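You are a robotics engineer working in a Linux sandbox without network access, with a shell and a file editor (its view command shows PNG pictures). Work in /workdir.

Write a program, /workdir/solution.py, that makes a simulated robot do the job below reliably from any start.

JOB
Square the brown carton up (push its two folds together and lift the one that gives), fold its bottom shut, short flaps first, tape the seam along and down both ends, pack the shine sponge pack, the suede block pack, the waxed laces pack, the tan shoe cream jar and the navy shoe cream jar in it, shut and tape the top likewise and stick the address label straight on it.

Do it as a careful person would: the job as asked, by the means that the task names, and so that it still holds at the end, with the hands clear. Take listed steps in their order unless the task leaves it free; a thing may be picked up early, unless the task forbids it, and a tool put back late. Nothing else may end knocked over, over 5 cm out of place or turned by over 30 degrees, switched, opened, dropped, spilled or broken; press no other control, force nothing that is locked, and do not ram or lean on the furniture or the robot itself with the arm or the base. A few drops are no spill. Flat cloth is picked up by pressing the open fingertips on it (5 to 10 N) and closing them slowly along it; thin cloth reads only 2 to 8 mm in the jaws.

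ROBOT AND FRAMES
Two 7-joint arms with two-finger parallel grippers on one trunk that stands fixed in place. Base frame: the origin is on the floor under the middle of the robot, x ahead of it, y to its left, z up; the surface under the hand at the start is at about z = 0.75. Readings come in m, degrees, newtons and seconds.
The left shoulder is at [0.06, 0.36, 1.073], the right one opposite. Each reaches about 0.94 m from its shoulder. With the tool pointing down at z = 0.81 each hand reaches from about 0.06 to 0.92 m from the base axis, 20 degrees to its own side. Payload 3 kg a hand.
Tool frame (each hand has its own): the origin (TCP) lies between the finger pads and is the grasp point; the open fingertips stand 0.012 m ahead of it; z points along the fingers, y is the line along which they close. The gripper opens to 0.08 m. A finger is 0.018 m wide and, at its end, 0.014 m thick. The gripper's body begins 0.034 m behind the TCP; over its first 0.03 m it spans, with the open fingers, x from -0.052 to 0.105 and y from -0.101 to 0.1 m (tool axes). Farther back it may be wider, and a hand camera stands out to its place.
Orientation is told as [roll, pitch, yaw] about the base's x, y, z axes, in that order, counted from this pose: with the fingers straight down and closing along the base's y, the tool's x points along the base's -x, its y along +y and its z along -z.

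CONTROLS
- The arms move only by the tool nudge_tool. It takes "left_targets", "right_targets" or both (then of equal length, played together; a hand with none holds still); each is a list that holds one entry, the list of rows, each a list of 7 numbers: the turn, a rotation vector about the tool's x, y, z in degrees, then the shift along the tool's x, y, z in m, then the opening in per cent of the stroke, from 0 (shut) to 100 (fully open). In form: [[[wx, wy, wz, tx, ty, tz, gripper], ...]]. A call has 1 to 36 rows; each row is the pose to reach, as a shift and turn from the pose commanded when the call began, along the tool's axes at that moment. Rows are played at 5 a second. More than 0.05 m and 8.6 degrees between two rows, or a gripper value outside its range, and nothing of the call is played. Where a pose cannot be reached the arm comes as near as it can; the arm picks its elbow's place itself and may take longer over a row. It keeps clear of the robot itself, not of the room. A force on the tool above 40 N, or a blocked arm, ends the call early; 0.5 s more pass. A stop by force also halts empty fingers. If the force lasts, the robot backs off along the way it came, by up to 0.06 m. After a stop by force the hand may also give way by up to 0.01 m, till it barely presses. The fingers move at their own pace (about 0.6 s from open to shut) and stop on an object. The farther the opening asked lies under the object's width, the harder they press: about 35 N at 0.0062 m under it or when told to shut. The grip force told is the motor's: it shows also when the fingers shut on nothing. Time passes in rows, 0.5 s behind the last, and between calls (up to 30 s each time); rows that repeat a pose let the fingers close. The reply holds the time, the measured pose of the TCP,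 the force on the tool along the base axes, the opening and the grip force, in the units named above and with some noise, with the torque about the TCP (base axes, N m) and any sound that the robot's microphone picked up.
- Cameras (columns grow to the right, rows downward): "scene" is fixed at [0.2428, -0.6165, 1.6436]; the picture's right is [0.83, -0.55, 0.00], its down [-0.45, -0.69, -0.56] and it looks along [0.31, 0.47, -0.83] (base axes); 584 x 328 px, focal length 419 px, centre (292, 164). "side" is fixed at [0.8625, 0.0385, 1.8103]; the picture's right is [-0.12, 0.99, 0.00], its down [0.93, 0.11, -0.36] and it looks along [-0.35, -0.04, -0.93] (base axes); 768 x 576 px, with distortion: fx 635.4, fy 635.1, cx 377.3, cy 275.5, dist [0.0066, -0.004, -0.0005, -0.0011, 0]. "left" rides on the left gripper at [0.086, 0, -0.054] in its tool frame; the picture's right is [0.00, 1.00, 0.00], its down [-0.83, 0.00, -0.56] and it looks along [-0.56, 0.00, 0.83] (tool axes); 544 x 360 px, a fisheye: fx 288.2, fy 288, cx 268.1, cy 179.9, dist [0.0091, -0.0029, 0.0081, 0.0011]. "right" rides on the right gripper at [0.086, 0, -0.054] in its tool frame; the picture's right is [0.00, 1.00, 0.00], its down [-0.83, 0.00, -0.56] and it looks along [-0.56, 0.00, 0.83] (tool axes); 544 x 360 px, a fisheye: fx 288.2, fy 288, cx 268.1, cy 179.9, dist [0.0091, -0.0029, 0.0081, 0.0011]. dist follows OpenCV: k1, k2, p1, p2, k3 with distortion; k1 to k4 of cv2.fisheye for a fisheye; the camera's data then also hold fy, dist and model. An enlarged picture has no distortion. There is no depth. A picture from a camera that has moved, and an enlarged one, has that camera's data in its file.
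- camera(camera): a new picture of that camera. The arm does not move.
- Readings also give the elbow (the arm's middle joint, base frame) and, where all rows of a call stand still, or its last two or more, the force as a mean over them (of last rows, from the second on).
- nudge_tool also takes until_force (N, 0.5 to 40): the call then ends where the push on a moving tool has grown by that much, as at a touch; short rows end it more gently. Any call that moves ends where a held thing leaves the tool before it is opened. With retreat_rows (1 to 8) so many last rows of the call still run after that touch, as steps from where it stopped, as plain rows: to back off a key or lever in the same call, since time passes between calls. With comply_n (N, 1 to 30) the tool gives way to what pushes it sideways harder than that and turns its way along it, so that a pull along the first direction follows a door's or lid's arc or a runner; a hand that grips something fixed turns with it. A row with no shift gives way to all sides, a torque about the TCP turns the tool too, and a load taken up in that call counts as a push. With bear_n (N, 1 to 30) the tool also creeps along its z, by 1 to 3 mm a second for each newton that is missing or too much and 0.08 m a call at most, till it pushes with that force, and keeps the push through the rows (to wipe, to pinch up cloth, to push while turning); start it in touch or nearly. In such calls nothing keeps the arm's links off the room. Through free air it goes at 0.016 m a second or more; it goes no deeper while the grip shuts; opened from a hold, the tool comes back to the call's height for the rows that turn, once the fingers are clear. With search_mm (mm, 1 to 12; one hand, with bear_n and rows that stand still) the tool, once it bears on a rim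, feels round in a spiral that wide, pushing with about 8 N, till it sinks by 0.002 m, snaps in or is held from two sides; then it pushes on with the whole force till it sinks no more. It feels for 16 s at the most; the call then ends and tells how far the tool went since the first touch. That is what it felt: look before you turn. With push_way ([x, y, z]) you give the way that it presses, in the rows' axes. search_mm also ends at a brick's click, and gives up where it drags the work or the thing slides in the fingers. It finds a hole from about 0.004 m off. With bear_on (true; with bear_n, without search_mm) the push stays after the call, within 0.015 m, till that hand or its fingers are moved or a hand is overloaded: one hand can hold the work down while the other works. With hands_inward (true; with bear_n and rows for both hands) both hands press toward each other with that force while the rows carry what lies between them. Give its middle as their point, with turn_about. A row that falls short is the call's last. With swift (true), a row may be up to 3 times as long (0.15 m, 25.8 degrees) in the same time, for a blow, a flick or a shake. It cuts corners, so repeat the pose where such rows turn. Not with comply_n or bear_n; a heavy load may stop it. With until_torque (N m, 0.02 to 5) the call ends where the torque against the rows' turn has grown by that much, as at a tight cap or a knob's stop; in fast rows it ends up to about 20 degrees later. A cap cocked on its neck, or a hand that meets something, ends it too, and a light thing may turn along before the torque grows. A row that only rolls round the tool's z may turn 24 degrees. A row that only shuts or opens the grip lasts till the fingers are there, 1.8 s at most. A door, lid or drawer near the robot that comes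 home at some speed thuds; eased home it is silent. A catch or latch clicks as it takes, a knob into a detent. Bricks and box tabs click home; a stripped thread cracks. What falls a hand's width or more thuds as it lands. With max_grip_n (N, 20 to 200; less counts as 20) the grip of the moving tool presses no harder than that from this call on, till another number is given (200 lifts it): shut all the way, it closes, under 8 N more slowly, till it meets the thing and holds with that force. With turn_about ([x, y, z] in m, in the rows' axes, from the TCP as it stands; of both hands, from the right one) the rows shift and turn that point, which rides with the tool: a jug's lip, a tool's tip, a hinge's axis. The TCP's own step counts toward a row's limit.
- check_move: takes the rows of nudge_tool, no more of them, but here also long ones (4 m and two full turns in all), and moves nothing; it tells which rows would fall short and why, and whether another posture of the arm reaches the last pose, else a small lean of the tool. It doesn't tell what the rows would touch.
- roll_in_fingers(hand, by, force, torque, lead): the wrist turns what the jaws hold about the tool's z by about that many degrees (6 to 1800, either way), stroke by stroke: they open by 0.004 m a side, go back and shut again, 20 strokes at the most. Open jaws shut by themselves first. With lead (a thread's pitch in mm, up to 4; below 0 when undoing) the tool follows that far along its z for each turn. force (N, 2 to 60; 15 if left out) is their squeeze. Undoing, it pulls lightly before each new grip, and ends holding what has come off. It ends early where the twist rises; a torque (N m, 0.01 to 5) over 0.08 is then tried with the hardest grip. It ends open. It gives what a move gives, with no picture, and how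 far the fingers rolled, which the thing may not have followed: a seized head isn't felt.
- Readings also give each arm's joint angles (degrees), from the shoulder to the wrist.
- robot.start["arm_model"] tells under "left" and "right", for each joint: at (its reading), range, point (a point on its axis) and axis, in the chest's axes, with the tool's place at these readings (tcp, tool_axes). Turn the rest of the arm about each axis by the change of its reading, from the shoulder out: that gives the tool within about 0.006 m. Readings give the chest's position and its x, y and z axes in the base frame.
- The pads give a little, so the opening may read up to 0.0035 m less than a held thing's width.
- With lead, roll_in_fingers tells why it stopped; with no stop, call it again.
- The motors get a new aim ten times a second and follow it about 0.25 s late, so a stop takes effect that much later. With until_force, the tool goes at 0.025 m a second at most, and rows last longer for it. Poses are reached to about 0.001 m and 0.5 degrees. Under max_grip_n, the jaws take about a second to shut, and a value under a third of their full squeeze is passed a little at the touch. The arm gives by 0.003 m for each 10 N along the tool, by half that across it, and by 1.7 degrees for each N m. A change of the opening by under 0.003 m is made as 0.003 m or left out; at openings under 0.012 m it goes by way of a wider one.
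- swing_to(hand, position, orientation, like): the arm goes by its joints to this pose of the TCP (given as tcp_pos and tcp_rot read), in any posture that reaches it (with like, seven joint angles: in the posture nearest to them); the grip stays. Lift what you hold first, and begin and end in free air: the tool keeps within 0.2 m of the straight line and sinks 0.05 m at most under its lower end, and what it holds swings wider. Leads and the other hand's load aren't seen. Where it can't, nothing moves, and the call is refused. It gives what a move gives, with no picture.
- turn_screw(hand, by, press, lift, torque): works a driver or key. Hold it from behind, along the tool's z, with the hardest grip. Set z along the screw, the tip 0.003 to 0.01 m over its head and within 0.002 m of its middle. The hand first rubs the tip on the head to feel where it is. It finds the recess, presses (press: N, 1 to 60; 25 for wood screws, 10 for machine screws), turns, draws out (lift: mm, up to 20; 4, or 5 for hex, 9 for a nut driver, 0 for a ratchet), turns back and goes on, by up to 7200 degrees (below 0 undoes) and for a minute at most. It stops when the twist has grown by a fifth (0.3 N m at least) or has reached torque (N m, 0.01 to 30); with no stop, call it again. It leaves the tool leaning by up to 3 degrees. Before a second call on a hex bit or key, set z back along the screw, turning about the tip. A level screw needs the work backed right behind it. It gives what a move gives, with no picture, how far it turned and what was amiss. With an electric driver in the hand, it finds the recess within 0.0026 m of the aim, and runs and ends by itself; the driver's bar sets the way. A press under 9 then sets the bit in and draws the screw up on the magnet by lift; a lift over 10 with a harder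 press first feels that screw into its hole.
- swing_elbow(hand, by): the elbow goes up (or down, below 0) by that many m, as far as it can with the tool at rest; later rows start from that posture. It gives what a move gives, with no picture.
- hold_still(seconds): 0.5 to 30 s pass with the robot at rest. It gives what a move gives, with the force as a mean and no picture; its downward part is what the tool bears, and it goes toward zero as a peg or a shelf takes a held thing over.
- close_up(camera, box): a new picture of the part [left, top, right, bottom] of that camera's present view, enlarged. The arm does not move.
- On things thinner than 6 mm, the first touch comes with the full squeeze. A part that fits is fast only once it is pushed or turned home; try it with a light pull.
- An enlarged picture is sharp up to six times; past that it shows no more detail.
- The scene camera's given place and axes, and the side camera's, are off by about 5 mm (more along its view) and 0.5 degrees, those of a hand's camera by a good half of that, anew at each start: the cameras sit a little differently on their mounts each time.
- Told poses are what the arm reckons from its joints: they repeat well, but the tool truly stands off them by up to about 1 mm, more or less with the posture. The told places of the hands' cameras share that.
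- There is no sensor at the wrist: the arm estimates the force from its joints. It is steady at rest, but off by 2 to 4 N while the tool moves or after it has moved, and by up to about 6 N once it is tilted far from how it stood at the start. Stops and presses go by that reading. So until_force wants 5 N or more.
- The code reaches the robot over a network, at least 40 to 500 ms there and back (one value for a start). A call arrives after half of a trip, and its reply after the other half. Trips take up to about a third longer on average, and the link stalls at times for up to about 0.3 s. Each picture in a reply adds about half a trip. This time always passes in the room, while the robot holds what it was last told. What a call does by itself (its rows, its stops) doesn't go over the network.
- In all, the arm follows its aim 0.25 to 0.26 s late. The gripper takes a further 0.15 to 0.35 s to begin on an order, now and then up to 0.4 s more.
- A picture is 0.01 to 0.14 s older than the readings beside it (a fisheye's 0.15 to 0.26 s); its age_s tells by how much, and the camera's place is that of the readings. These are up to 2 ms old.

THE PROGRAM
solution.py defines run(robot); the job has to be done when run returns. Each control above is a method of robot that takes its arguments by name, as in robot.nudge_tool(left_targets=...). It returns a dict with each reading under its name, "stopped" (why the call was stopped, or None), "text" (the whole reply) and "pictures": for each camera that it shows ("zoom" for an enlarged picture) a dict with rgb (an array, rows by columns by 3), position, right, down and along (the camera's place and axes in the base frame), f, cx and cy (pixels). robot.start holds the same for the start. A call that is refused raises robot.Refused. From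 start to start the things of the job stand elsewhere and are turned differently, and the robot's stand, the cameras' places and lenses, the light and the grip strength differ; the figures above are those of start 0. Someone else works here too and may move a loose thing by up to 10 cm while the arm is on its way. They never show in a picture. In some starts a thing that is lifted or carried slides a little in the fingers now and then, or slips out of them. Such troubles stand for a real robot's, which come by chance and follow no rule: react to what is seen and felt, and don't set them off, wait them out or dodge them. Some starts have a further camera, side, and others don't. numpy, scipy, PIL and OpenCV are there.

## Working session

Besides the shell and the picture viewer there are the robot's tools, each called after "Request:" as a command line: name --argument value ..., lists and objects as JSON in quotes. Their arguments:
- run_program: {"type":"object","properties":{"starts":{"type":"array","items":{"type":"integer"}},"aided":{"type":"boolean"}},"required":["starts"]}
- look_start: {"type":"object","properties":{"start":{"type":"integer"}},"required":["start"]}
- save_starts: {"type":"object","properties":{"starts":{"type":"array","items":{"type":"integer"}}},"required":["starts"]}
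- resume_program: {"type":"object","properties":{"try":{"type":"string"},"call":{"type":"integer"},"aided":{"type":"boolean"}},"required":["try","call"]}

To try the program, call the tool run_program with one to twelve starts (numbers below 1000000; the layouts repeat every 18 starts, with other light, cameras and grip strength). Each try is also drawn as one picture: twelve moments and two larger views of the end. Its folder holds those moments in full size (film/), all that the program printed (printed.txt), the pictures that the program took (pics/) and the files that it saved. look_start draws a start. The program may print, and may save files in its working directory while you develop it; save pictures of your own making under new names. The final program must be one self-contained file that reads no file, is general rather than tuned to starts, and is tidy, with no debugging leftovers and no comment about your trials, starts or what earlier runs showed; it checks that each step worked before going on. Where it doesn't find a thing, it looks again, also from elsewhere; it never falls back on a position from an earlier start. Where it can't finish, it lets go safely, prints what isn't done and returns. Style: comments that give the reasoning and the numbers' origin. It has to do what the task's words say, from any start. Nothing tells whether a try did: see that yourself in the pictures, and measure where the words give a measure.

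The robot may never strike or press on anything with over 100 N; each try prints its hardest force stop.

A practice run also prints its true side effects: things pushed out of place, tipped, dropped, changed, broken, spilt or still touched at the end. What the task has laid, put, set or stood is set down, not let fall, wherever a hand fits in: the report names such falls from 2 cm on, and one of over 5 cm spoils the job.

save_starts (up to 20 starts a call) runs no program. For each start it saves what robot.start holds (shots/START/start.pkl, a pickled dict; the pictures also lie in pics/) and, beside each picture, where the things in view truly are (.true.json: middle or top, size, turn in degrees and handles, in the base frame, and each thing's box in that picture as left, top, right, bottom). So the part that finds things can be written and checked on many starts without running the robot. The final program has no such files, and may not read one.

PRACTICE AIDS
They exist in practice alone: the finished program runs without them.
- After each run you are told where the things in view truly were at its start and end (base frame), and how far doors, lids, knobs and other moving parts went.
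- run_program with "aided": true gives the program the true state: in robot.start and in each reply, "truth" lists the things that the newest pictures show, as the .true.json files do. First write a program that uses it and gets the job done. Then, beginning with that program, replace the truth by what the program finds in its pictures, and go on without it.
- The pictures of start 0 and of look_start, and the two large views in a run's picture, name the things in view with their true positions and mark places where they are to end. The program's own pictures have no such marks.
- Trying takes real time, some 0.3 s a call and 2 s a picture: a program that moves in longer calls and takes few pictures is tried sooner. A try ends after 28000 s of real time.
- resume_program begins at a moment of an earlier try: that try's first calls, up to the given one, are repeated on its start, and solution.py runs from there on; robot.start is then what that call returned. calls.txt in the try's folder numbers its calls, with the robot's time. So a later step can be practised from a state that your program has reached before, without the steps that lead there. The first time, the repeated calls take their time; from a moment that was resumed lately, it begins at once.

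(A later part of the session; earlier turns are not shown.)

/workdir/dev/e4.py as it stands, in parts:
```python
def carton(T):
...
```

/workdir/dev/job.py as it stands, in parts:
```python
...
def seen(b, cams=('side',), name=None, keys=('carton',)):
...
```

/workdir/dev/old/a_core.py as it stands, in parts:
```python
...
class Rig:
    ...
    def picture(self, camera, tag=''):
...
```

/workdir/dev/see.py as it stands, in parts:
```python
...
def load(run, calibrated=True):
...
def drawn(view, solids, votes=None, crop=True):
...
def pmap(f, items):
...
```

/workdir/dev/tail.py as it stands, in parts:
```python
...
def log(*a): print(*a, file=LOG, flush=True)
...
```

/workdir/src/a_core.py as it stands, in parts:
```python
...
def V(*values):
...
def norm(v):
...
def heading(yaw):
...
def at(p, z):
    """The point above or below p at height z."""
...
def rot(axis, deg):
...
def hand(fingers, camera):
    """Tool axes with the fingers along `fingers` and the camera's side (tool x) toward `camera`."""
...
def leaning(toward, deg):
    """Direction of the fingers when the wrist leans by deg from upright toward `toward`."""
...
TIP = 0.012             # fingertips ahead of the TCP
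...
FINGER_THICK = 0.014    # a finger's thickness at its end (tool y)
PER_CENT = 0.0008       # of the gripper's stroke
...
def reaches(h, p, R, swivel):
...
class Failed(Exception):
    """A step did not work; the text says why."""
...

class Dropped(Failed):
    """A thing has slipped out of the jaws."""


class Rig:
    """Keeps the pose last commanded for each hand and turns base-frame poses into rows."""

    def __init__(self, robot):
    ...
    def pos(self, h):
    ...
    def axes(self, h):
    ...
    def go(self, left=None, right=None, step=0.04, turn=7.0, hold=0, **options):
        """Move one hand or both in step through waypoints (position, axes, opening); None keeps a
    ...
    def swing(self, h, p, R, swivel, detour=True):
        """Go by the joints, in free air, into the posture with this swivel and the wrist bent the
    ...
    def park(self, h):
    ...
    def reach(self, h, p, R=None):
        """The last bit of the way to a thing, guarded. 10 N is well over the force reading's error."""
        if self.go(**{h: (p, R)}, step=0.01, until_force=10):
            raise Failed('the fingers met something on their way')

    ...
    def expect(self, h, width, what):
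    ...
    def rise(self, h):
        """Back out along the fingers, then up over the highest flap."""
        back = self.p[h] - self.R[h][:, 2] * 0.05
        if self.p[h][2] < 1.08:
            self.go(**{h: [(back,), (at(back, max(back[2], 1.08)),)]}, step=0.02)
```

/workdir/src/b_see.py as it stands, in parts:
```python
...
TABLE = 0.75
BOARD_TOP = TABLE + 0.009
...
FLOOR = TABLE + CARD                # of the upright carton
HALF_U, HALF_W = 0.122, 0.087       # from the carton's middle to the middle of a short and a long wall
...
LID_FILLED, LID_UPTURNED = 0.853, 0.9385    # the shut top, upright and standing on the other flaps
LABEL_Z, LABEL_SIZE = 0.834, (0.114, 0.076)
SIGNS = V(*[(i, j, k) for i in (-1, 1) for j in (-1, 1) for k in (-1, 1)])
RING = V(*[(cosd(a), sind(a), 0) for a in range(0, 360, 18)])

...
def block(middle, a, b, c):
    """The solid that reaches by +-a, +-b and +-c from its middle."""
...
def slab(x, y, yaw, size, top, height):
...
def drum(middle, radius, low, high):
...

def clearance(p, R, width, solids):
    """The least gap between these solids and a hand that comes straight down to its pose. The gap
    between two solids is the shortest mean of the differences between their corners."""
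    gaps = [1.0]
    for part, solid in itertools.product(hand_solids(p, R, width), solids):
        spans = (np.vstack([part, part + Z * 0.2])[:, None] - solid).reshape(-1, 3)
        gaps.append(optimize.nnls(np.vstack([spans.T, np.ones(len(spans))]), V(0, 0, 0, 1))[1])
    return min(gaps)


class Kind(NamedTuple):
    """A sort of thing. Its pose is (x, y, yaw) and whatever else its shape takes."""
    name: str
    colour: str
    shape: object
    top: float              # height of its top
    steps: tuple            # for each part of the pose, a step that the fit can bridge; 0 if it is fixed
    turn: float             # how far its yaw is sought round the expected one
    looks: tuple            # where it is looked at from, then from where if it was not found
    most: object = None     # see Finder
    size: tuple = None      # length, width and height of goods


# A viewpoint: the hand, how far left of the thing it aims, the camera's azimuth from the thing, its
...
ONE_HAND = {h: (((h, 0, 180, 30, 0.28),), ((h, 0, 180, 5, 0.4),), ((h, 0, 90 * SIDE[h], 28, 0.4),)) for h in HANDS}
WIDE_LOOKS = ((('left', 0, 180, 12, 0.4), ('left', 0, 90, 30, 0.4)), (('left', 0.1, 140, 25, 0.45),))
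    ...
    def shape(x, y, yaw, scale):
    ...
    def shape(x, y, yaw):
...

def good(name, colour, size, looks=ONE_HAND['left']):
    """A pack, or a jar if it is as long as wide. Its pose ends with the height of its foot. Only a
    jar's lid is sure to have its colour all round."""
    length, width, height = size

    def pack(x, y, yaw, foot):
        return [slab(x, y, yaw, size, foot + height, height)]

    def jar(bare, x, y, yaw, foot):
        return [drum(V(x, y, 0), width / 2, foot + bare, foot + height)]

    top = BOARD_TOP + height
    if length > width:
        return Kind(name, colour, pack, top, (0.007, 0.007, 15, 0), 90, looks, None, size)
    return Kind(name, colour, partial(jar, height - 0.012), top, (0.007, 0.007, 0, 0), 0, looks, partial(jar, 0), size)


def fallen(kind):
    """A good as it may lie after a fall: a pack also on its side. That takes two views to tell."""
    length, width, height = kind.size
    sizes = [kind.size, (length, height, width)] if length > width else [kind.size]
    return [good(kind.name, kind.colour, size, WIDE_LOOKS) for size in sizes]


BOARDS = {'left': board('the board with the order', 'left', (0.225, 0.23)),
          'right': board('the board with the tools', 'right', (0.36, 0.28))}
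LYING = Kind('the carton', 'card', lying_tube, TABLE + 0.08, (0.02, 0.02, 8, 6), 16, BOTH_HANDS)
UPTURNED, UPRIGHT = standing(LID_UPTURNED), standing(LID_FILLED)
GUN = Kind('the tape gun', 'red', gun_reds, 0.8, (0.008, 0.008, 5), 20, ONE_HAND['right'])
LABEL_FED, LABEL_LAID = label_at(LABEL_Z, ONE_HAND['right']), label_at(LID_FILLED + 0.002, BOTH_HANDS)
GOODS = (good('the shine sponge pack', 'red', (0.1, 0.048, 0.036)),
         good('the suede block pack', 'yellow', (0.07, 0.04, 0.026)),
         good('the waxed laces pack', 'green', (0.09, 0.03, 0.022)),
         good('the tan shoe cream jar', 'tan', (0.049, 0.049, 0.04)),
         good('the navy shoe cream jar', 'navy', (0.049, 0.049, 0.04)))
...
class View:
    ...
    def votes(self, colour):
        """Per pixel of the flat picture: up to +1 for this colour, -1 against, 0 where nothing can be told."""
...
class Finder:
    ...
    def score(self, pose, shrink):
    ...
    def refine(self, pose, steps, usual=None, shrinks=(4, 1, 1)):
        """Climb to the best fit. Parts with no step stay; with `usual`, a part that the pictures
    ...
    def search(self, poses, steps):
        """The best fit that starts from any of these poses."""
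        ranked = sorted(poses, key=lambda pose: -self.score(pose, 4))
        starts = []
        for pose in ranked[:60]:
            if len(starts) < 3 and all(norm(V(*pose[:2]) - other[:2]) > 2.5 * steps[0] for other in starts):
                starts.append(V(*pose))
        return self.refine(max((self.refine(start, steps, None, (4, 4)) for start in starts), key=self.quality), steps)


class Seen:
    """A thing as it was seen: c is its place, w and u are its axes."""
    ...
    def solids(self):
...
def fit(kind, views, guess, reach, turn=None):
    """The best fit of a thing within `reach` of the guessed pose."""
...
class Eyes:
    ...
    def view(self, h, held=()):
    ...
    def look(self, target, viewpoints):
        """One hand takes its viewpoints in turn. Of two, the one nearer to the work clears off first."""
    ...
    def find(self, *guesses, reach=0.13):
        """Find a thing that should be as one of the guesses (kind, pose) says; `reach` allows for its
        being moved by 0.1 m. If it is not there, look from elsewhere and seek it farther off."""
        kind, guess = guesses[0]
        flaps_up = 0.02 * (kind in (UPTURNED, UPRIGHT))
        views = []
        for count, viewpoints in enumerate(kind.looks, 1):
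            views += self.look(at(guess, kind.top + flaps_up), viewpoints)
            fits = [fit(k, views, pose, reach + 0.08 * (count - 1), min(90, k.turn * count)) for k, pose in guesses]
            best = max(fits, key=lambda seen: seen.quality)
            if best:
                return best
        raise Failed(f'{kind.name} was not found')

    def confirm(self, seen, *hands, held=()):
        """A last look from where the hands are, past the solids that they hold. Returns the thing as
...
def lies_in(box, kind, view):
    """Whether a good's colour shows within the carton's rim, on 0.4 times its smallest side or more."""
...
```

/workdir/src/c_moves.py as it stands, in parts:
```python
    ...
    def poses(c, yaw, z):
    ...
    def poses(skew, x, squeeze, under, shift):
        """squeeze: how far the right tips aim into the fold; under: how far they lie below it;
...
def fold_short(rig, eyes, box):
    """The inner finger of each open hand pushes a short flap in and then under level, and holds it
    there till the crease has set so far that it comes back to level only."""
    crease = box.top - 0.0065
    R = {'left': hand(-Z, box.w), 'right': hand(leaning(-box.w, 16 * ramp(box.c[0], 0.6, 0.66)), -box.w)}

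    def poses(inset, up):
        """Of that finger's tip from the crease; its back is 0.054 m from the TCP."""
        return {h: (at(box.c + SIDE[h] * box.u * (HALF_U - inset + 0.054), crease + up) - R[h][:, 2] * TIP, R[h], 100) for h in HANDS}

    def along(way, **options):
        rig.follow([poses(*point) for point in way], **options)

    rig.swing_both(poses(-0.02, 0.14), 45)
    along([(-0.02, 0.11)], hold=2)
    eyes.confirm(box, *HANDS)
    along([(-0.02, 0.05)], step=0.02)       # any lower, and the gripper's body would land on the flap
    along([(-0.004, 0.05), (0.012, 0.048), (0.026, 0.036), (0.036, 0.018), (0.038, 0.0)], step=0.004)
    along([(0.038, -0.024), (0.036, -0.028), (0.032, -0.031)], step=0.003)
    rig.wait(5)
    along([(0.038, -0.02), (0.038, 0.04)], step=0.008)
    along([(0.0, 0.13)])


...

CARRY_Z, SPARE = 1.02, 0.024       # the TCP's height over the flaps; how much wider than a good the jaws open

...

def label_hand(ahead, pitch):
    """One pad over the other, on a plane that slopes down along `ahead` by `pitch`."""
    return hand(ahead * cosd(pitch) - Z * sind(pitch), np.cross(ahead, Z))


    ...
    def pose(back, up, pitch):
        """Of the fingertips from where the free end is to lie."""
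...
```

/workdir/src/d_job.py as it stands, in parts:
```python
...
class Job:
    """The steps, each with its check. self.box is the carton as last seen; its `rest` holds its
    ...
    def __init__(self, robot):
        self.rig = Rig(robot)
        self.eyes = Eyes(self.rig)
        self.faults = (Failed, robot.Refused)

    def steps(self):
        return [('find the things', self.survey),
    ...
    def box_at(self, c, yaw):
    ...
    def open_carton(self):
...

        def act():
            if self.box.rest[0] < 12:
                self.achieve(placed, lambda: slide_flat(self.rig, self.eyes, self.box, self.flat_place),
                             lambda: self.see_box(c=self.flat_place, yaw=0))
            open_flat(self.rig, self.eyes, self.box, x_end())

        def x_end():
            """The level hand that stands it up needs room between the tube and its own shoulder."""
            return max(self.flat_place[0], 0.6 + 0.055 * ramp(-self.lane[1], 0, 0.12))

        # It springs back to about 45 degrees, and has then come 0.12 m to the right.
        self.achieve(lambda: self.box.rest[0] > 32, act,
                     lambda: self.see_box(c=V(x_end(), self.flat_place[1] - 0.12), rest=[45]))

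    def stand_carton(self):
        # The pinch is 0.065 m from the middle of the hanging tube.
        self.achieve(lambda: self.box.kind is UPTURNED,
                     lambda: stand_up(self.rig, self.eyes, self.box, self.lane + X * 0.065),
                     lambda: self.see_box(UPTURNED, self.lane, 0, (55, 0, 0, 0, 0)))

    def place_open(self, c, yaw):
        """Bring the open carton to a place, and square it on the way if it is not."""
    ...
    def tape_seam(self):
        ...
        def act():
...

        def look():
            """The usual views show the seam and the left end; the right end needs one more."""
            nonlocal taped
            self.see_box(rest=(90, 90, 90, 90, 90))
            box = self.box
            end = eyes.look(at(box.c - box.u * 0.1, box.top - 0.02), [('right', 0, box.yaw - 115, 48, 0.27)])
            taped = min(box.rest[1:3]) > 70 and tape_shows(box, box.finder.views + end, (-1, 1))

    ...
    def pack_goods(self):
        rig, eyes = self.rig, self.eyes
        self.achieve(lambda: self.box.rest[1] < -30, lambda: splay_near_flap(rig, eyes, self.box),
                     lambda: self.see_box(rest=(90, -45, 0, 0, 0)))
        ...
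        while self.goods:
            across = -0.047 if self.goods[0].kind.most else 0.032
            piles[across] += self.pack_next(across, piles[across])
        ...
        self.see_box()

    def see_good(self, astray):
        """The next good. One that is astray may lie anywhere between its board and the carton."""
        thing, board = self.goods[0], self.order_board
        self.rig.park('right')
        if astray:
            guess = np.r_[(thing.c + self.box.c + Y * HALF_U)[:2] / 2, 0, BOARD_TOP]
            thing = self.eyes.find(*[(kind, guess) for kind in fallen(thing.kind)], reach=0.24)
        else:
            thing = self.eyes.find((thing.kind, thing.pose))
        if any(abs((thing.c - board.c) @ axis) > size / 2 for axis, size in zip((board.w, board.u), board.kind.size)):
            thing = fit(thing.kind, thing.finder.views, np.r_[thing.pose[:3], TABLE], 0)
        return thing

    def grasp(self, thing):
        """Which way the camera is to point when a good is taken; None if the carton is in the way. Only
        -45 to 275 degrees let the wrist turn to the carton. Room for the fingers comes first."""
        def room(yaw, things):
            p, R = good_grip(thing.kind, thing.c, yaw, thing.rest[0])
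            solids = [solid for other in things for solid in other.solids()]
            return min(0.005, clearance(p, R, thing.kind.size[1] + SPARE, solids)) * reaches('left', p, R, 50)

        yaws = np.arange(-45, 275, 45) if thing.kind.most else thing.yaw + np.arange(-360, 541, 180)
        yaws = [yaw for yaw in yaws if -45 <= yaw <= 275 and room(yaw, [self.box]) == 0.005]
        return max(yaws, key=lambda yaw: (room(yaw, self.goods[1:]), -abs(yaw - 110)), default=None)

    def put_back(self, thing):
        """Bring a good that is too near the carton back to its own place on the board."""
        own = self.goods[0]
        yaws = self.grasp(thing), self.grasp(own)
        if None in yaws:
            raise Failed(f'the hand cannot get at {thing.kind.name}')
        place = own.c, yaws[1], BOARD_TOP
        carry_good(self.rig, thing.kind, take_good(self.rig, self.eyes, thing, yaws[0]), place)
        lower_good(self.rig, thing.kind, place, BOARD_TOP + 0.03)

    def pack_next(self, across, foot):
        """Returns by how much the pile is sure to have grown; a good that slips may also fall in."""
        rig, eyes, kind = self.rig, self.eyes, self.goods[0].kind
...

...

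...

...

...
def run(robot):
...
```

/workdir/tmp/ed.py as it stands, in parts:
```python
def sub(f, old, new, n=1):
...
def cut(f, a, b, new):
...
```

View /workdir/tmp/v1.png

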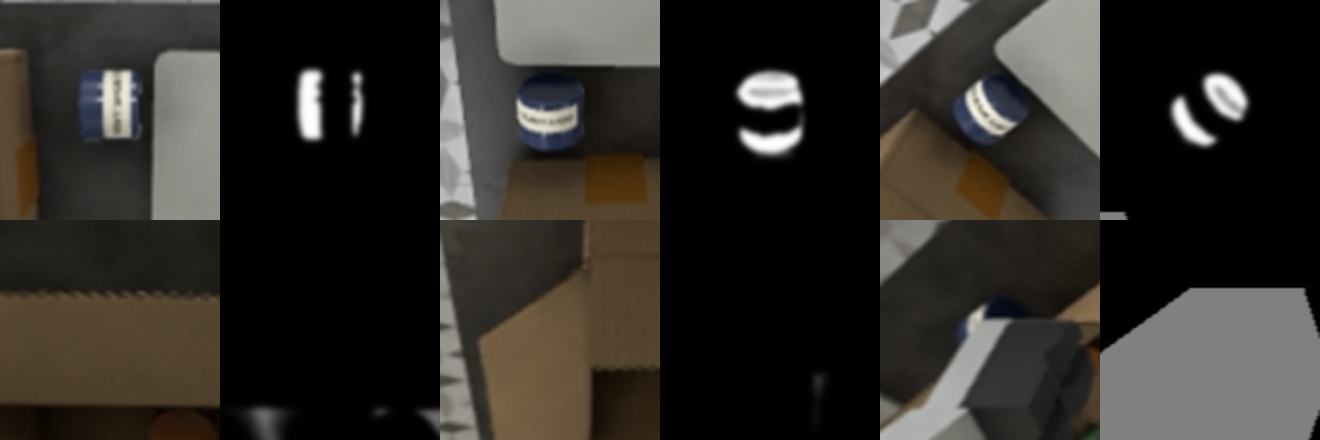

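```bash
cd /workdir; cp -r src tmp/src_064; cat tmp/ed.py; cat > tmp/e1.py <<'E'
exec(open('/workdir/tmp/ed.py').read())
sub(A, """        if self.p[h][2] < 1.08:
            self.go(**{h: [(back,), (at(back, max(back[2], 1.08)),)]}, step=0.02)""",
"""        if self.p[h][2] < 1.015:
            self.go(**{h: [(back,), (at(back, max(back[2], 1.05)),)]}, step=0.02)""")
sub(A, '''class Dropped(Failed):
    """A thing has slipped out of the jaws."""
''', '''class Dropped(Failed):
    """A thing has slipped out of the jaws."""


class Blocked(Failed):
    """The fingers have come down on something."""
''')
sub(A, "raise Failed('the fingers met something on their way')", "raise Blocked('the fingers met something on their way')")
cut(B, 'def good(name, colour', 'BOARDS = {', '''def good(name, colour, size, looks=ONE_HAND['left']):
    """A pack, or a jar if it is as long as wide. Its pose ends with the height of its foot. Only a
    jar's lid is sure to have its colour all round."""
    length, width, height = size

    def pack(x, y, yaw, foot):
        return [slab(x, y, yaw, size, foot + height, height)]

    def jar(bare, x, y, yaw, foot):
        return [drum(V(x, y, 0), width / 2, foot + bare, foot + height)]

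    top = BOARD_TOP + height
    if length > width:
        return Kind(name, colour, pack, top, (0.007, 0.007, 15, 0), 90, looks, None, size)
    return Kind(name, colour, partial(jar, height - LID), top, (0.007, 0.007, 0, 0), 0, looks, partial(jar, 0), size)


def fallen(kind):
    """A good in all the ways that it may lie after a fall. It takes two views to tell them apart."""
    length, width, height = kind.size

    def rolling(bare, x, y, yaw, foot):
        jar = drum(V(0, 0, 0), width / 2, bare - height / 2, height / 2)
        return [jar @ (rot(Z, yaw) @ rot(X, 90)).T + V(x, y, foot + width / 2)]

    if not kind.most:
        sizes = kind.size, (length, height, width), (width, height, length)
        return [good(kind.name, kind.colour, size, WIDE_LOOKS) for size in sizes]
    upright = kind._replace(looks=WIDE_LOOKS)
    return [upright, upright._replace(shape=partial(rolling, height - LID), most=partial(rolling, 0), turn=180,
                                      steps=(0.007, 0.007, 15, 0), size=(width, height, width))]


''')
sub(B, "LABEL_Z, LABEL_SIZE = 0.834, (0.114, 0.076)\n", "LABEL_Z, LABEL_SIZE = 0.834, (0.114, 0.076)\nLID = 0.012                         # how far a jar's lid reaches down\n")
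sub(B, "min(90, k.turn * count)", "min(max(90, k.turn), k.turn * count)")
E
python3 tmp/e1.py; cat > tmp/v2.py <<'E'
exec(open('/workdir/dev/see.py').read())
import re
def job(run):
    Vs=load(run); L=open(glob.glob(f'/workdir/runs/{run}*')[0]+'/log.txt').read(); out=[]
    ns=[int(n) for n in re.findall(r'\[(\d+)\] pic left see_good:1597',L)]
    pairs=[(a,b) for a,b in zip(ns,ns[1:]) if b==a+2 and a-2 not in ns]; seen=set()
    for a,b in pairs:
        name=re.search(r'\[%d\] (?:SEE find \S+|  \(fit) (.*?) \((.*)'%b,L); nm=name.group(1)
        T={t['name']:t for n in sorted(Vs) if n<=b+2 for t in (Vs[n].picture.get('truth') or [])}; t=T[nm]
        key=(nm,round(t['centre'][0],2),round(t['centre'][1],2))
        if key in seen: continue
        seen.add(key); kind=next(k for k in GOODS if nm in k.name); vs=[Vs[a],Vs[b]]
        o=vs[0].origin; d=vs[0].axes[:,2]; g=o+d*(0.79-o[2])/d[2]
        t0=time.process_time(); fs=[fit(k,vs,np.r_[g[:2],0,BOARD_TOP],0.24) for k in fallen(kind)]
        out.append(f"{run[-3:]} {a} {nm[:8]} true {np.round(t['centre'],3)} {t['yaw']:.0f} | "+' | '.join(f"e{norm(f.c[:2]-t['centre'][:2])*1e3:.0f} y{f.yaw:.0f} q{f.quality:.2f}" for f in fs)+f' cpu {time.process_time()-t0:.1f}')
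    return '\n'.join(out)
print('\n'.join(x for x in pmap(job,[os.path.basename(r) for r in sorted(glob.glob('/workdir/runs/064_*'))]) if x))
E
time python3 tmp/v2.py
```

```text
def sub(f, old, new, n=1):
    s=open(f).read(); assert s.count(old)>=1, (f, old[:60]); assert n!=1 or s.count(old)==1, (f, 'many', old[:60]); open(f,'w').write(s.replace(old,new))
def cut(f, a, b, new):
    s=open(f).read(); i=s.index(a); j=s.index(b,i); open(f,'w').write(s[:i]+new+s[j:])
A,B,C,D=[f'/workdir/src/{x}.py' for x in ('a_core','b_see','c_moves','d_job')]
119 275 waxed la true [0.597 0.327 0.77 ] 8 | e1 y8 q0.71 | e1 y7 q0.67 | e6 y49 q0.14 cpu 1.4
121 263 suede bl true [0.641 0.216 0.772] 1 | e1 y-0 q0.74 | e4 y1 q0.59 | e7 y-157 q0.24 cpu 1.4
121 328 navy sho true [0.528 0.138 0.774] -179 | e287 y0 q0.17 | e285 y14 q0.18 cpu 2.2
122 418 waxed la true [0.647 0.135 0.768] -117 | e3 y61 q0.77 | e2 y59 q0.61 | e14 y56 q0.44 cpu 1.4
122 522 waxed la true [0.653 0.182 0.77 ] 179 | e1 y-1 q0.71 | e1 y-1 q0.68 | e4 y91 q0.18 cpu 1.4
124 310 navy sho true [0.619 0.05  0.77 ] 140 | e4 y0 q0.53 | e2 y163 q0.41 cpu 2.3
124 363 navy sho true [0.635 0.208 0.779] 140 | e1 y0 q0.64 | e6 y-17 q0.43 cpu 2.3
125 263 suede bl true [0.526 0.112 0.785] 111 | e14 y-89 q0.43 | e7 y56 q0.43 | e3 y24 q0.69 cpu 1.4
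127 248 shine sp true [0.638 0.117 0.775] -63 | e0 y-64 q0.78 | e2 y-60 q0.56 | e23 y-50 q0.28 cpu 1.4
127 328 navy sho true [0.528 0.051 0.77 ] -149 | e2 y0 q0.61 | e6 y38 q0.47 cpu 2.2
127 381 navy sho true [0.525 0.246 0.779] -149 | e2 y0 q0.62 | e1 y29 q0.44 cpu 2.3
128 242 shine sp true [0.68  0.315 0.777] -92 | e3 y-93 q0.75 | e2 y-96 q0.48 | e8 y83 q0.41 cpu 1.4
128 307 tan shoe true [0.569 0.188 0.77 ] 125 | e3 y0 q0.52 | e7 y-3 q0.37 cpu 2.3
128 360 tan shoe true [0.579 0.447 0.779] 125 | e1 y0 q0.64 | e4 y142 q0.44 cpu 2.3
128 402 navy sho true [0.566 0.194 0.77 ] 143 | e4 y0 q0.56 | e9 y1 q0.43 cpu 2.3
128 455 navy sho true [0.581 0.366 0.779] 143 | e2 y0 q0.66 | e4 y-22 q0.42 cpu 2.3
130 311 navy sho true [0.646 0.068 0.781] 69 | e248 y0 q0.15 | e252 y78 q0.21 cpu 2.3
131 247 shine sp true [0.647 0.213 0.785] 24 | e2 y18 q0.65 | e0 y19 q0.68 | e11 y36 q0.25 cpu 1.5
131 300 shine sp true [0.554 0.333 0.783] 83 | e3 y-101 q0.40 | e1 y-97 q0.75 | e2 y-101 q0.41 cpu 1.5
131 380 navy sho true [0.456 0.001 0.774] 178 | e430 y0 q0.14 | e428 y33 q0.15 cpu 2.2
132 272 waxed la true [0.601 0.293 0.77 ] 3 | e1 y2 q0.71 | e1 y3 q0.67 | e27 y-83 q0.23 cpu 1.4
132 310 tan shoe true [0.53  0.269 0.779] -122 | e1 y0 q0.68 | e2 y64 q0.43 cpu 2.3
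real	0m29.270s
user	0m52.745s
sys	0m1.948s
```

```bash
cd /workdir; cat > tmp/v3.py <<'E'
exec(open('/workdir/dev/see.py').read())
Vs=load('064_start121'); vs=[Vs[328],Vs[330]]; kind=GOODS[4]; up,ly=fallen(kind)
def discs(spans,x,y,yaw,foot):
    return [drum(V(0,0,0),0.0245,a-0.02,b-0.02)@(rot(Z,yaw)@rot(X,90)).T+V(x,y,foot+0.0245) for a,b in spans]
ims=[]
for nm,k in (('lid/all',ly),('lid17/ends',ly._replace(shape=partial(discs,[(0.024,0.04)]),most=partial(discs,[(0.024,0.04),(0,0.005)]))),('ends',ly._replace(shape=partial(discs,[(0.024,0.04),(0,0.005)]),most=None)),('all/ends',ly._replace(shape=partial(discs,[(0,0.04)]),most=partial(discs,[(0.024,0.04),(0,0.005)]))),('up',up)):
    for foot in (TABLE,BOARD_TOP):
        f=fit(k,vs,V(0.528,0.138,0,foot),0.02); g=fit(k,vs,V(0.55,0.2,0,foot),0.24)
        print(nm,foot,f.pose.round(3),round(f.quality,2),round(f.finder.score(f.pose,1)),'| wide',g.pose.round(3),round(g.quality,2),round(g.finder.score(g.pose,1)))
    ims.append(np.hstack([cv2.resize(drawn(v,k.shape(*f.pose),v.votes('navy')),(200,200)) for v in vs]))
cv2.imwrite('/workdir/tmp/v1.png',np.vstack([np.hstack(ims[:2]),np.hstack(ims[2:4])])[...,::-1])
E
python3 tmp/v3.py
```

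```text
lid/all 0.75 [ 0.527  0.137 -0.252  0.75 ] 0.4 -73 | wide [ 0.793  0.257 14.367  0.75 ] 0.18 550
lid/all 0.759 [ 0.527  0.139 -2.062  0.759] 0.36 -239 | wide [ 0.787  0.26  14.65   0.759] 0.18 564
lid17/ends 0.75 [ 0.527  0.137 -1.032  0.75 ] 0.36 249 | wide [ 0.792  0.256 17.867  0.75 ] 0.17 538
lid17/ends 0.759 [ 0.527  0.139 -1.828  0.759] 0.3 69 | wide [  0.789   0.257 -78.911   0.759] 0.17 542
ends 0.75 [ 0.527  0.136 -2.487  0.75 ] 0.51 233 | wide [   0.794    0.258 -150.342    0.75 ] 0.2 333
ends 0.759 [ 0.527  0.139 -2.269  0.759] 0.46 138 | wide [  0.789   0.258 -91.931   0.759] 0.26 339
all/ends 0.75 [ 0.527  0.136 -1.064  0.75 ] 0.47 68 | wide [   0.795    0.258 -111.816    0.75 ] 0.24 643
all/ends 0.759 [ 0.527  0.139 -1.857  0.759] 0.45 -131 | wide [  0.788   0.258 -81.433   0.759] 0.28 706
up 0.75 [0.527 0.135 0.    0.75 ] 0.28 -548 | wide [0.797 0.258 0.    0.75 ] 0.15 516
up 0.759 [0.527 0.138 0.    0.759] 0.3 -687 | wide [0.788 0.259 0.    0.759] 0.17 528
```

```bash
cd /workdir; cat > tmp/e2.py <<'E'
exec(open('/workdir/tmp/ed.py').read())
sub(B, """    size: tuple = None      # length, width and height of goods
""", """    size: tuple = None      # length, width and height of goods
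    jar: bool = False
""")
cut(B, 'def good(name, colour', 'BOARDS = {', '''def good(name, colour, size, looks=ONE_HAND['left']):
    """A pack, or a jar if it is as long as wide. Its pose ends with the height of its foot. Only a
    jar's lid (0.012 m) is sure to have its colour all round."""
    length, width, height = size

    def pack(x, y, yaw, foot):
        return [slab(x, y, yaw, size, foot + height, height)]

    def jar(bare, x, y, yaw, foot):
        return [drum(V(x, y, 0), width / 2, foot + bare, foot + height)]

    top = BOARD_TOP + height
    if length > width:
        return Kind(name, colour, pack, top, (0.007, 0.007, 15, 0), 90, looks, None, size)
    return Kind(name, colour, partial(jar, height - 0.012), top, (0.007, 0.007, 0, 0), 0, looks, partial(jar, 0), size, True)


def fallen(kind):
    """A good in all the ways that it may lie after a fall. It takes two views to tell them apart."""
    length, width, height = kind.size

    def on_its_side(x, y, yaw, foot):
        """The ends of a jar, with its white label between them."""
        ends = [drum(V(0, 0, 0), width / 2, low, high) - Z * height / 2 for low, high in ((0, 0.005), (0.024, height))]
        return [end @ (rot(Z, yaw) @ rot(X, 90)).T + V(x, y, foot + width / 2) for end in ends]

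    if kind.jar:
        return [kind._replace(looks=WIDE_LOOKS), kind._replace(
            looks=WIDE_LOOKS, shape=on_its_side, most=None, turn=180, steps=(0.007, 0.007, 15, 0), size=(width, height, width))]
    sizes = kind.size, (length, height, width), (width, height, length)
    return [good(kind.name, kind.colour, size, WIDE_LOOKS) for size in sizes]


''')
sub(B, "LID = 0.012                         # how far a jar's lid reaches down\n", "")
cut(B, '''        """The best fit that starts from any of these poses."""''', '        return self.refine(max(', '''        """The best fit from the most likely of these poses. Two of the five starts lie well away
        from the rest, in case those are all on another thing of that colour."""
        starts = []
        for pose in sorted(poses, key=lambda pose: -self.score(pose, 4)):
            apart = 2.5 * steps[0] if len(starts) < 3 else 0.07
            if len(starts) < 5 and all(math.dist(pose[:2], other[:2]) > apart for other in starts):
                starts.append(pose)
''')
E
python3 tmp/e2.py; sed -i 's/np.r_\[g\[:2\],0,BOARD_TOP\],0.24) for k in fallen(kind)\]/np.r_[g[:2],0,BOARD_TOP-0.005],0.24) for k in fallen(kind)]; b0=max(fs,key=lambda f:f.quality); ft=BOARD_TOP if min(abs(t["centre"][2]-BOARD_TOP-s\/2) for s in kind.size[2:])<0.002 or run[-3:]=="131" else TABLE; q0=b0.quality; fs=[fit(k,vs,np.r_[b0.pose[:3],ft],0.015) for k in fallen(kind)]/; s/+f. cpu {time.process_time()-t0:.1f}./+f" wide {q0:.2f} cpu {time.process_time()-t0:.1f}"/' tmp/v2.py; python3 tmp/v2.py
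```

```text
119 275 waxed la true [0.597 0.327 0.77 ] 8 | e1 y8 q0.71 | e1 y7 q0.67 | e10 y92 q0.23 wide 0.65 cpu 1.5
121 263 suede bl true [0.641 0.216 0.772] 1 | e1 y-0 q0.73 | e4 y1 q0.60 | e6 y-173 q0.27 wide 0.71 cpu 1.6
121 328 navy sho true [0.528 0.138 0.774] -179 | e3 y0 q0.28 | e2 y-2 q0.51 wide 0.50 cpu 2.2
122 418 waxed la true [0.647 0.135 0.768] -117 | e3 y60 q0.77 | e3 y59 q0.61 | e14 y56 q0.44 wide 0.77 cpu 1.5
122 522 waxed la true [0.653 0.182 0.77 ] 179 | e1 y-2 q0.70 | e1 y-1 q0.67 | e5 y92 q0.20 wide 0.70 cpu 1.5
124 310 navy sho true [0.619 0.05  0.77 ] 140 | e2 y0 q0.61 | e4 y-2 q0.50 wide 0.58 cpu 2.2
124 363 navy sho true [0.635 0.208 0.779] 140 | e1 y0 q0.64 | e3 y144 q0.46 wide 0.65 cpu 2.2
125 263 suede bl true [0.526 0.112 0.785] 111 | e18 y92 q0.42 | e13 y54 q0.44 | e1 y23 q0.70 wide 0.71 cpu 1.5
127 248 shine sp true [0.638 0.117 0.775] -63 | e1 y-64 q0.78 | e3 y-63 q0.55 | e19 y-41 q0.27 wide 0.76 cpu 1.5
127 328 navy sho true [0.528 0.051 0.77 ] -149 | e1 y0 q0.69 | e3 y-134 q0.52 wide 0.67 cpu 2.2
127 381 navy sho true [0.525 0.246 0.779] -149 | e2 y0 q0.62 | e3 y-200 q0.45 wide 0.63 cpu 2.2
128 242 shine sp true [0.68  0.315 0.777] -92 | e2 y-93 q0.75 | e2 y-95 q0.46 | e7 y-98 q0.41 wide 0.70 cpu 1.6
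128 307 tan shoe true [0.569 0.188 0.77 ] 125 | e1 y0 q0.50 | e2 y-6 q0.43 wide 0.52 cpu 2.2
128 360 tan shoe true [0.579 0.447 0.779] 125 | e1 y0 q0.64 | e1 y-23 q0.41 wide 0.64 cpu 2.2
128 402 navy sho true [0.566 0.194 0.77 ] 143 | e1 y0 q0.62 | e3 y-137 q0.51 wide 0.60 cpu 2.2
128 455 navy sho true [0.581 0.366 0.779] 143 | e2 y0 q0.67 | e1 y-19 q0.44 wide 0.66 cpu 2.2
130 311 navy sho true [0.646 0.068 0.781] 69 | e247 y66 q0.15 | e250 y69 q0.22 wide 0.22 cpu 2.2
131 247 shine sp true [0.647 0.213 0.785] 24 | e2 y18 q0.65 | e1 y19 q0.67 | e11 y34 q0.26 wide 0.66 cpu 1.6
131 300 shine sp true [0.554 0.333 0.783] 83 | e2 y-101 q0.40 | e1 y-97 q0.75 | e3 y-103 q0.40 wide 0.73 cpu 1.5
131 380 navy sho true [0.456 0.001 0.774] 178 | e284 y-191 q0.04 | e278 y-67 q0.22 wide 0.29 cpu 2.2
132 272 waxed la true [0.601 0.293 0.77 ] 3 | e1 y2 q0.71 | e0 y3 q0.67 | e13 y49 q0.13 wide 0.67 cpu 1.5
132 310 tan shoe true [0.53  0.269 0.779] -122 | e1 y0 q0.69 | e4 y131 q0.43 wide 0.68 cpu 2.2
```

```bash
cd /workdir; cat > tmp/e3.py <<'E'
exec(open('/workdir/tmp/ed.py').read())
cut(C, 'CARRY_Z, SPARE = 1.02', 'def label_hand', '''CARRY_Z = 1.02          # the TCP's height with a good that passes over the flaps


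class Hold(NamedTuple):
    """How a good sits in the jaws. Its place is (its middle, the way the camera points, its foot's height)."""
    kind: Kind
    shift: float        # of the fingers from its middle, toward the camera
    depth: float        # of the fingertips under its top
    spare: float        # how much wider than the good the jaws open

    def pose(self, c, camera_yaw, foot):
        """The hand is placed, and for a jar leant, so that its back clears the carton's wall."""
        lean, ahead = (7, 0.003) if self.kind.jar else (0, 0.005)
        toward = heading(camera_yaw)
        p = at(c + toward * (ahead + self.shift), foot + self.kind.size[2] + TIP - self.depth)
        return p, hand(leaning(toward, lean), toward)

    def check(self, rig):
        rig.expect('left', self.kind.size[1], self.kind.name)


def holds(thing):
    """The ways to hold a good, best first: by the middle, 0.016 m down a pack or 0.01 m down a lid;
    then those for a tight spot. The fingertips stay over the board, also if the good lies beside it."""
    kind = thing.kind
    usual = min(0.01 if kind.most else 0.016, thing.rest[0] + kind.size[2] - BOARD_TOP - 0.003)
    end = kind.size[0] / 2 - 0.011
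    shifts = [0] if kind.jar else [0, end / 2, -end / 2, end, -end]
    tight = [Hold(kind, shift, depth, 0.012) for shift in shifts for depth in (usual, min(usual, 0.008))]
    return [Hold(kind, 0, usual, 0.024)] + tight


def take_good(rig, eyes, thing, hold, camera_yaw):
    """Returns the place where it was taken."""
    p, R = hold.pose(thing.c, camera_yaw, thing.rest[0])
    rig.park('right')
    rig.swing('left', at(p, CARRY_Z), R, 50)
    rig.go(left=(p + Z * 0.06, R, (hold.kind.size[1] + hold.spare) / PER_CENT), hold=1)
    now = eyes.confirm(thing, 'left')
    place = now.c, camera_yaw + now.yaw - thing.yaw, thing.rest[0]
    rig.reach('left', *hold.pose(*place))
    rig.go(left=(None, None, 0), hold=5, max_grip_n=20)
    hold.check(rig)
    return place


def carry_good(rig, hold, start, end):
    """Up, and over to above another place. The turn has a stop half way, to keep to the wrist's range."""
    way = [hold.pose(*[a + (b - a) * k for a, b in zip(start, end)]) for k in (0, 0.5, 1)]
    if rig.p['left'][2] < CARRY_Z - 0.05:
        rig.go(left=(rig.p['left'] + Z * 0.05,), step=0.015)
    rig.go(left=[(at(p, CARRY_Z), R) for p, R in way])
    hold.check(rig)


def lower_good(rig, hold, place, clear, aside=0 * Z):
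    """Come down fast till the foot is at `clear`, then by touch, and let go. Up to the last 0.01 m
    the hand keeps `aside` of the place."""
    p, R = hold.pose(*place)
    rig.go(left=(p + aside + Z * (clear - place[2]), R), step=0.02)
    rig.go(left=[(p + aside + Z * 0.011,), (p + Z * 0.003,), (p,)], step=0.004, hold=1, until_force=10)
    hold.check(rig)
    stood = rig.p['left']
    rig.go(left=(None, None, (hold.kind.size[1] + 0.012) / PER_CENT), hold=3)
    if hold.kind.size[2] > hold.kind.size[0]:       # a pack on its end: one finger tips it onto its face
        rig.go(left=[(None, None, 100)] * 3 + [(stood + R[:, 1] * 0.05,)], step=0.008)
    rig.go(left=(rig.p['left'] + Z * 0.05,), step=0.015)
    rig.go(left=(at(rig.p['left'], CARRY_Z), None, 100), hold=1, max_grip_n=200)


def pack(rig, eyes, thing, hold, camera_yaw, box, across, foot):
    """Set a good down in the carton, `across` from its middle and with its foot at that height. The
    gripper's body nearly fills the carton: it enters with its jaws along the carton, and with its
    camera toward the wall that the good is farther from."""
    start = take_good(rig, eyes, thing, hold, camera_yaw)
    place = box.c + box.w * across, box.yaw + 180 * (across > 0), foot
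    aside = -box.w * 0.006          # clear of the far wall, or of the packs' pile
    entry = place[0] + aside, *place[1:]
    carry_good(rig, hold, start, entry)
    try:
        length, width, height = hold.kind.size
        held = slab(*entry[0][:2], box.yaw, (length + 0.02, width + 0.012), CARRY_Z + 0.01, height + 0.02)
        eyes.confirm(box, 'left', held=[held])
        lower_good(rig, hold, place, FLOOR + 0.08, aside)       # over all that can be in there yet
    except Dropped:
        raise
    except Failed:          # back to where it stood
        carry_good(rig, hold, entry, start)
        lower_good(rig, hold, start, start[2] + 0.03)
        raise


''')
sub(C, """    along([(0.038, -0.024), (0.036, -0.028), (0.032, -0.031)], step=0.003)
""", """    # This part ends early if a flap meets a good, which is to be spared.
    along([(0.038, -0.024), (0.036, -0.028), (0.032, -0.031)], step=0.003, until_force=12)
""")
cut(D, '    def see_good(self, astray):', '    def pack_next(', '''    def see_good(self, astray):
        """The next good. One that is astray may lie anywhere between its board and the carton."""
        thing, board = self.goods[0], self.order_board
        kinds = fallen(thing.kind) if astray else [thing.kind]
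        guess = np.r_[(thing.c + self.box.c + Y * HALF_U)[:2] / 2, 0, (TABLE + BOARD_TOP) / 2] if astray else thing.pose
        self.rig.park('right')
        thing = self.eyes.find(*[(kind, guess) for kind in kinds], reach=0.24 if astray else 0.13)
        on_board = all(abs((thing.c - board.c) @ axis) < size / 2 for axis, size in zip((board.w, board.u), board.kind.size))
        guess = np.r_[thing.pose[:3], BOARD_TOP if on_board else TABLE]
        return max((fit(kind, thing.finder.views, guess, 0.015) for kind in kinds), key=lambda seen: seen.quality)

    def grasp(self, thing):
        """The hold on a good and the way that the camera is to point; None if the carton is in the way.
        Only -45 to 275 degrees let the wrist turn to the carton. Room for the fingers comes first."""
        def room(grasp, solids):
            hold, yaw = grasp
            return min(0.003, clearance(*hold.pose(thing.c, yaw, thing.rest[0]), hold.kind.size[1] + hold.spare, solids))

        yaws = np.arange(-45, 275, 22.5) if thing.kind.most else thing.yaw + np.arange(-360, 541, 180)
        ways = holds(thing)
        yaws = [yaw for yaw in sorted(yaws, key=lambda yaw: abs(yaw - 110))
                if -45 <= yaw <= 275 and reaches('left', *ways[0].pose(thing.c, yaw, thing.rest[0]), 50)]
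        grasps = [grasp for grasp in itertools.product(ways, yaws) if room(grasp, self.box.solids()) == 0.003]
        others = self.felt + [solid for other in self.goods[1:] for solid in other.solids()]
        return max(grasps, key=lambda grasp: round(room(grasp, others), 4), default=None)

    def put_back(self, thing):
        """Bring a good back to its own place on the board, where the hand can take it as it should."""
        own = self.goods[0]
        grasps = self.grasp(thing), self.grasp(own)
        if None in grasps:
            raise Failed(f'the hand cannot get at {thing.kind.name}')
        hold, place = grasps[0][0], (own.c, grasps[1][1], BOARD_TOP)
        carry_good(self.rig, hold, take_good(self.rig, self.eyes, thing, *grasps[0]), place)
        lower_good(self.rig, hold, place, BOARD_TOP + 0.03)

''')
cut(D, '        def act():\n            nonlocal packed, grown', '        def look():\n            nonlocal packed, astray', '''        def act():
            nonlocal packed, grown
            thing = self.see_good(astray)
            if self.grasp(thing) is None:
                self.place_open(self.spare_place, 0)
                thing = self.see_good(True)
            grasp, (length, _, height) = self.grasp(thing), thing.kind.size
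            try:
                if grasp is None or grasp[0].shift or height > length or self.box_at(self.spare_place, 0):
                    self.put_back(thing)
                elif self.box_at(self.fill_place, 0):
                    # Over the near pile, the gripper's back meets the carton's rim 0.017 m above the floor.
                    pack(rig, eyes, thing, *grasp, self.box, across, max(foot, FLOOR + 0.017 * (across < 0)))
                    packed, grown = lies_in(self.box, kind, eyes.view('left')), height
            except Blocked:         # by a thing that was not seen: keep off these two spots from now on
                self.felt += fingertips(rig.pos('left'), rig.axes('left'), rig.width('left'))
                raise
            if not self.box_at(self.fill_place, 0):
                self.place_open(self.fill_place, 0)

''')
sub(D, """        self.faults = (Failed, robot.Refused)
""", """        self.faults = (Failed, robot.Refused)
        self.felt = []          # solids where the fingers have met something
""")
sub(B, "def clearance(", '''def fingertips(p, R, width):
    """What lies just ahead of the two fingertips."""
    tips = [V(0, s * (width + FINGER_THICK) / 2, TIP + 0.005) for s in (-1, 1)]
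    return [p + block(tip, X * 0.004, Y * FINGER_THICK / 2, Z * 0.005) @ R.T for tip in tips]


def clearance(''')
sub(D, "self.goods[0].kind.most else 0.032", "self.goods[0].kind.jar else 0.032")
E
python3 tmp/e3.py; cat > tmp/mc.py <<'E'
exec(open('/workdir/dev/see.py').read())
import collections
class NF:
    views=[]
    def quality(s,p): return .7
def S(k,p): return Seen(k,NF(),V(*p))
OFF=[(.057,-.04,-93),(.052,.065,3),(-.048,-.083,0),(-.068,.075,0),(-.068,-.005,0)]
def gap(a,b):
    sp=(a[:,None]-b).reshape(-1,3); return optimize.nnls(np.vstack([sp.T,np.ones(len(sp))]),V(0,0,0,1))[1]
def one(seed):
    r=np.random.default_rng(seed); bx,by=r.uniform(.5,.7),r.uniform(.22,.38)
    G=[S(k,(bx+o[0],by+o[1],o[2],BOARD_TOP)) for k,o in zip(GOODS,OFF)]; i=seed%5
    job=Job.__new__(Job); job.felt=[]; job.goods=G[i:]; job.box=S(UPRIGHT,(max(.58,bx-.04),by-.325,0,90,-47,0,0,0))
    t0=time.process_time(); g0=job.grasp(G[i]); cpu=time.process_time()-t0
    for _ in range(100):
        d=heading(r.uniform(0,360))*r.uniform(.03,.1); c=G[i].c+d; on=abs(c[0]-bx)<.1125 and abs(c[1]-by)<.115
        t=S(GOODS[i],(c[0],c[1],G[i].yaw+(r.uniform(-15,15) if i<3 else 0),BOARD_TOP if on else TABLE))
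        if on and min([gap(t.solids()[0],o.solids()[0]) for o in G[i+1:]]+[1])>0.008: break
    g=job.grasp(t)
    if g is None: return i,'carton',holds(G[i]).index(g0[0]),cpu
    room=clearance(*g[0].pose(t.c,g[1],t.rest[0]),g[0].kind.size[1]+g[0].spare,[s for o in G[i+1:] for s in o.solids()])
    return i,('usual' if g[0].spare>.02 else 'shift' if g[0].shift else 'tight')+('' if room>0.0029 else '/little' if room>1e-5 else '/NONE'),holds(G[i]).index(g0[0]),cpu
R=pmap(one,range(400))
for i in range(5): print(GOODS[i].name,dict(collections.Counter(r[1] for r in R if r[0]==i)),'nominal',{r[2] for r in R if r[0]==i},'cpu %.2f'%max(r[3] for r in R if r[0]==i))
E
time python3 tmp/mc.py
```

```text
the shine sponge pack {'usual': 59, 'tight': 21} nominal {0} cpu 0.07
the suede block pack {'usual': 80} nominal {0} cpu 0.12
the waxed laces pack {'usual': 39, 'carton': 25, 'shift': 15, 'tight': 1} nominal {1} cpu 0.12
the tan shoe cream jar {'usual': 80} nominal {0} cpu 0.26
the navy shoe cream jar {'usual': 80} nominal {0} cpu 0.18
real	0m55.893s
user	1m48.533s
sys	0m2.301s
```

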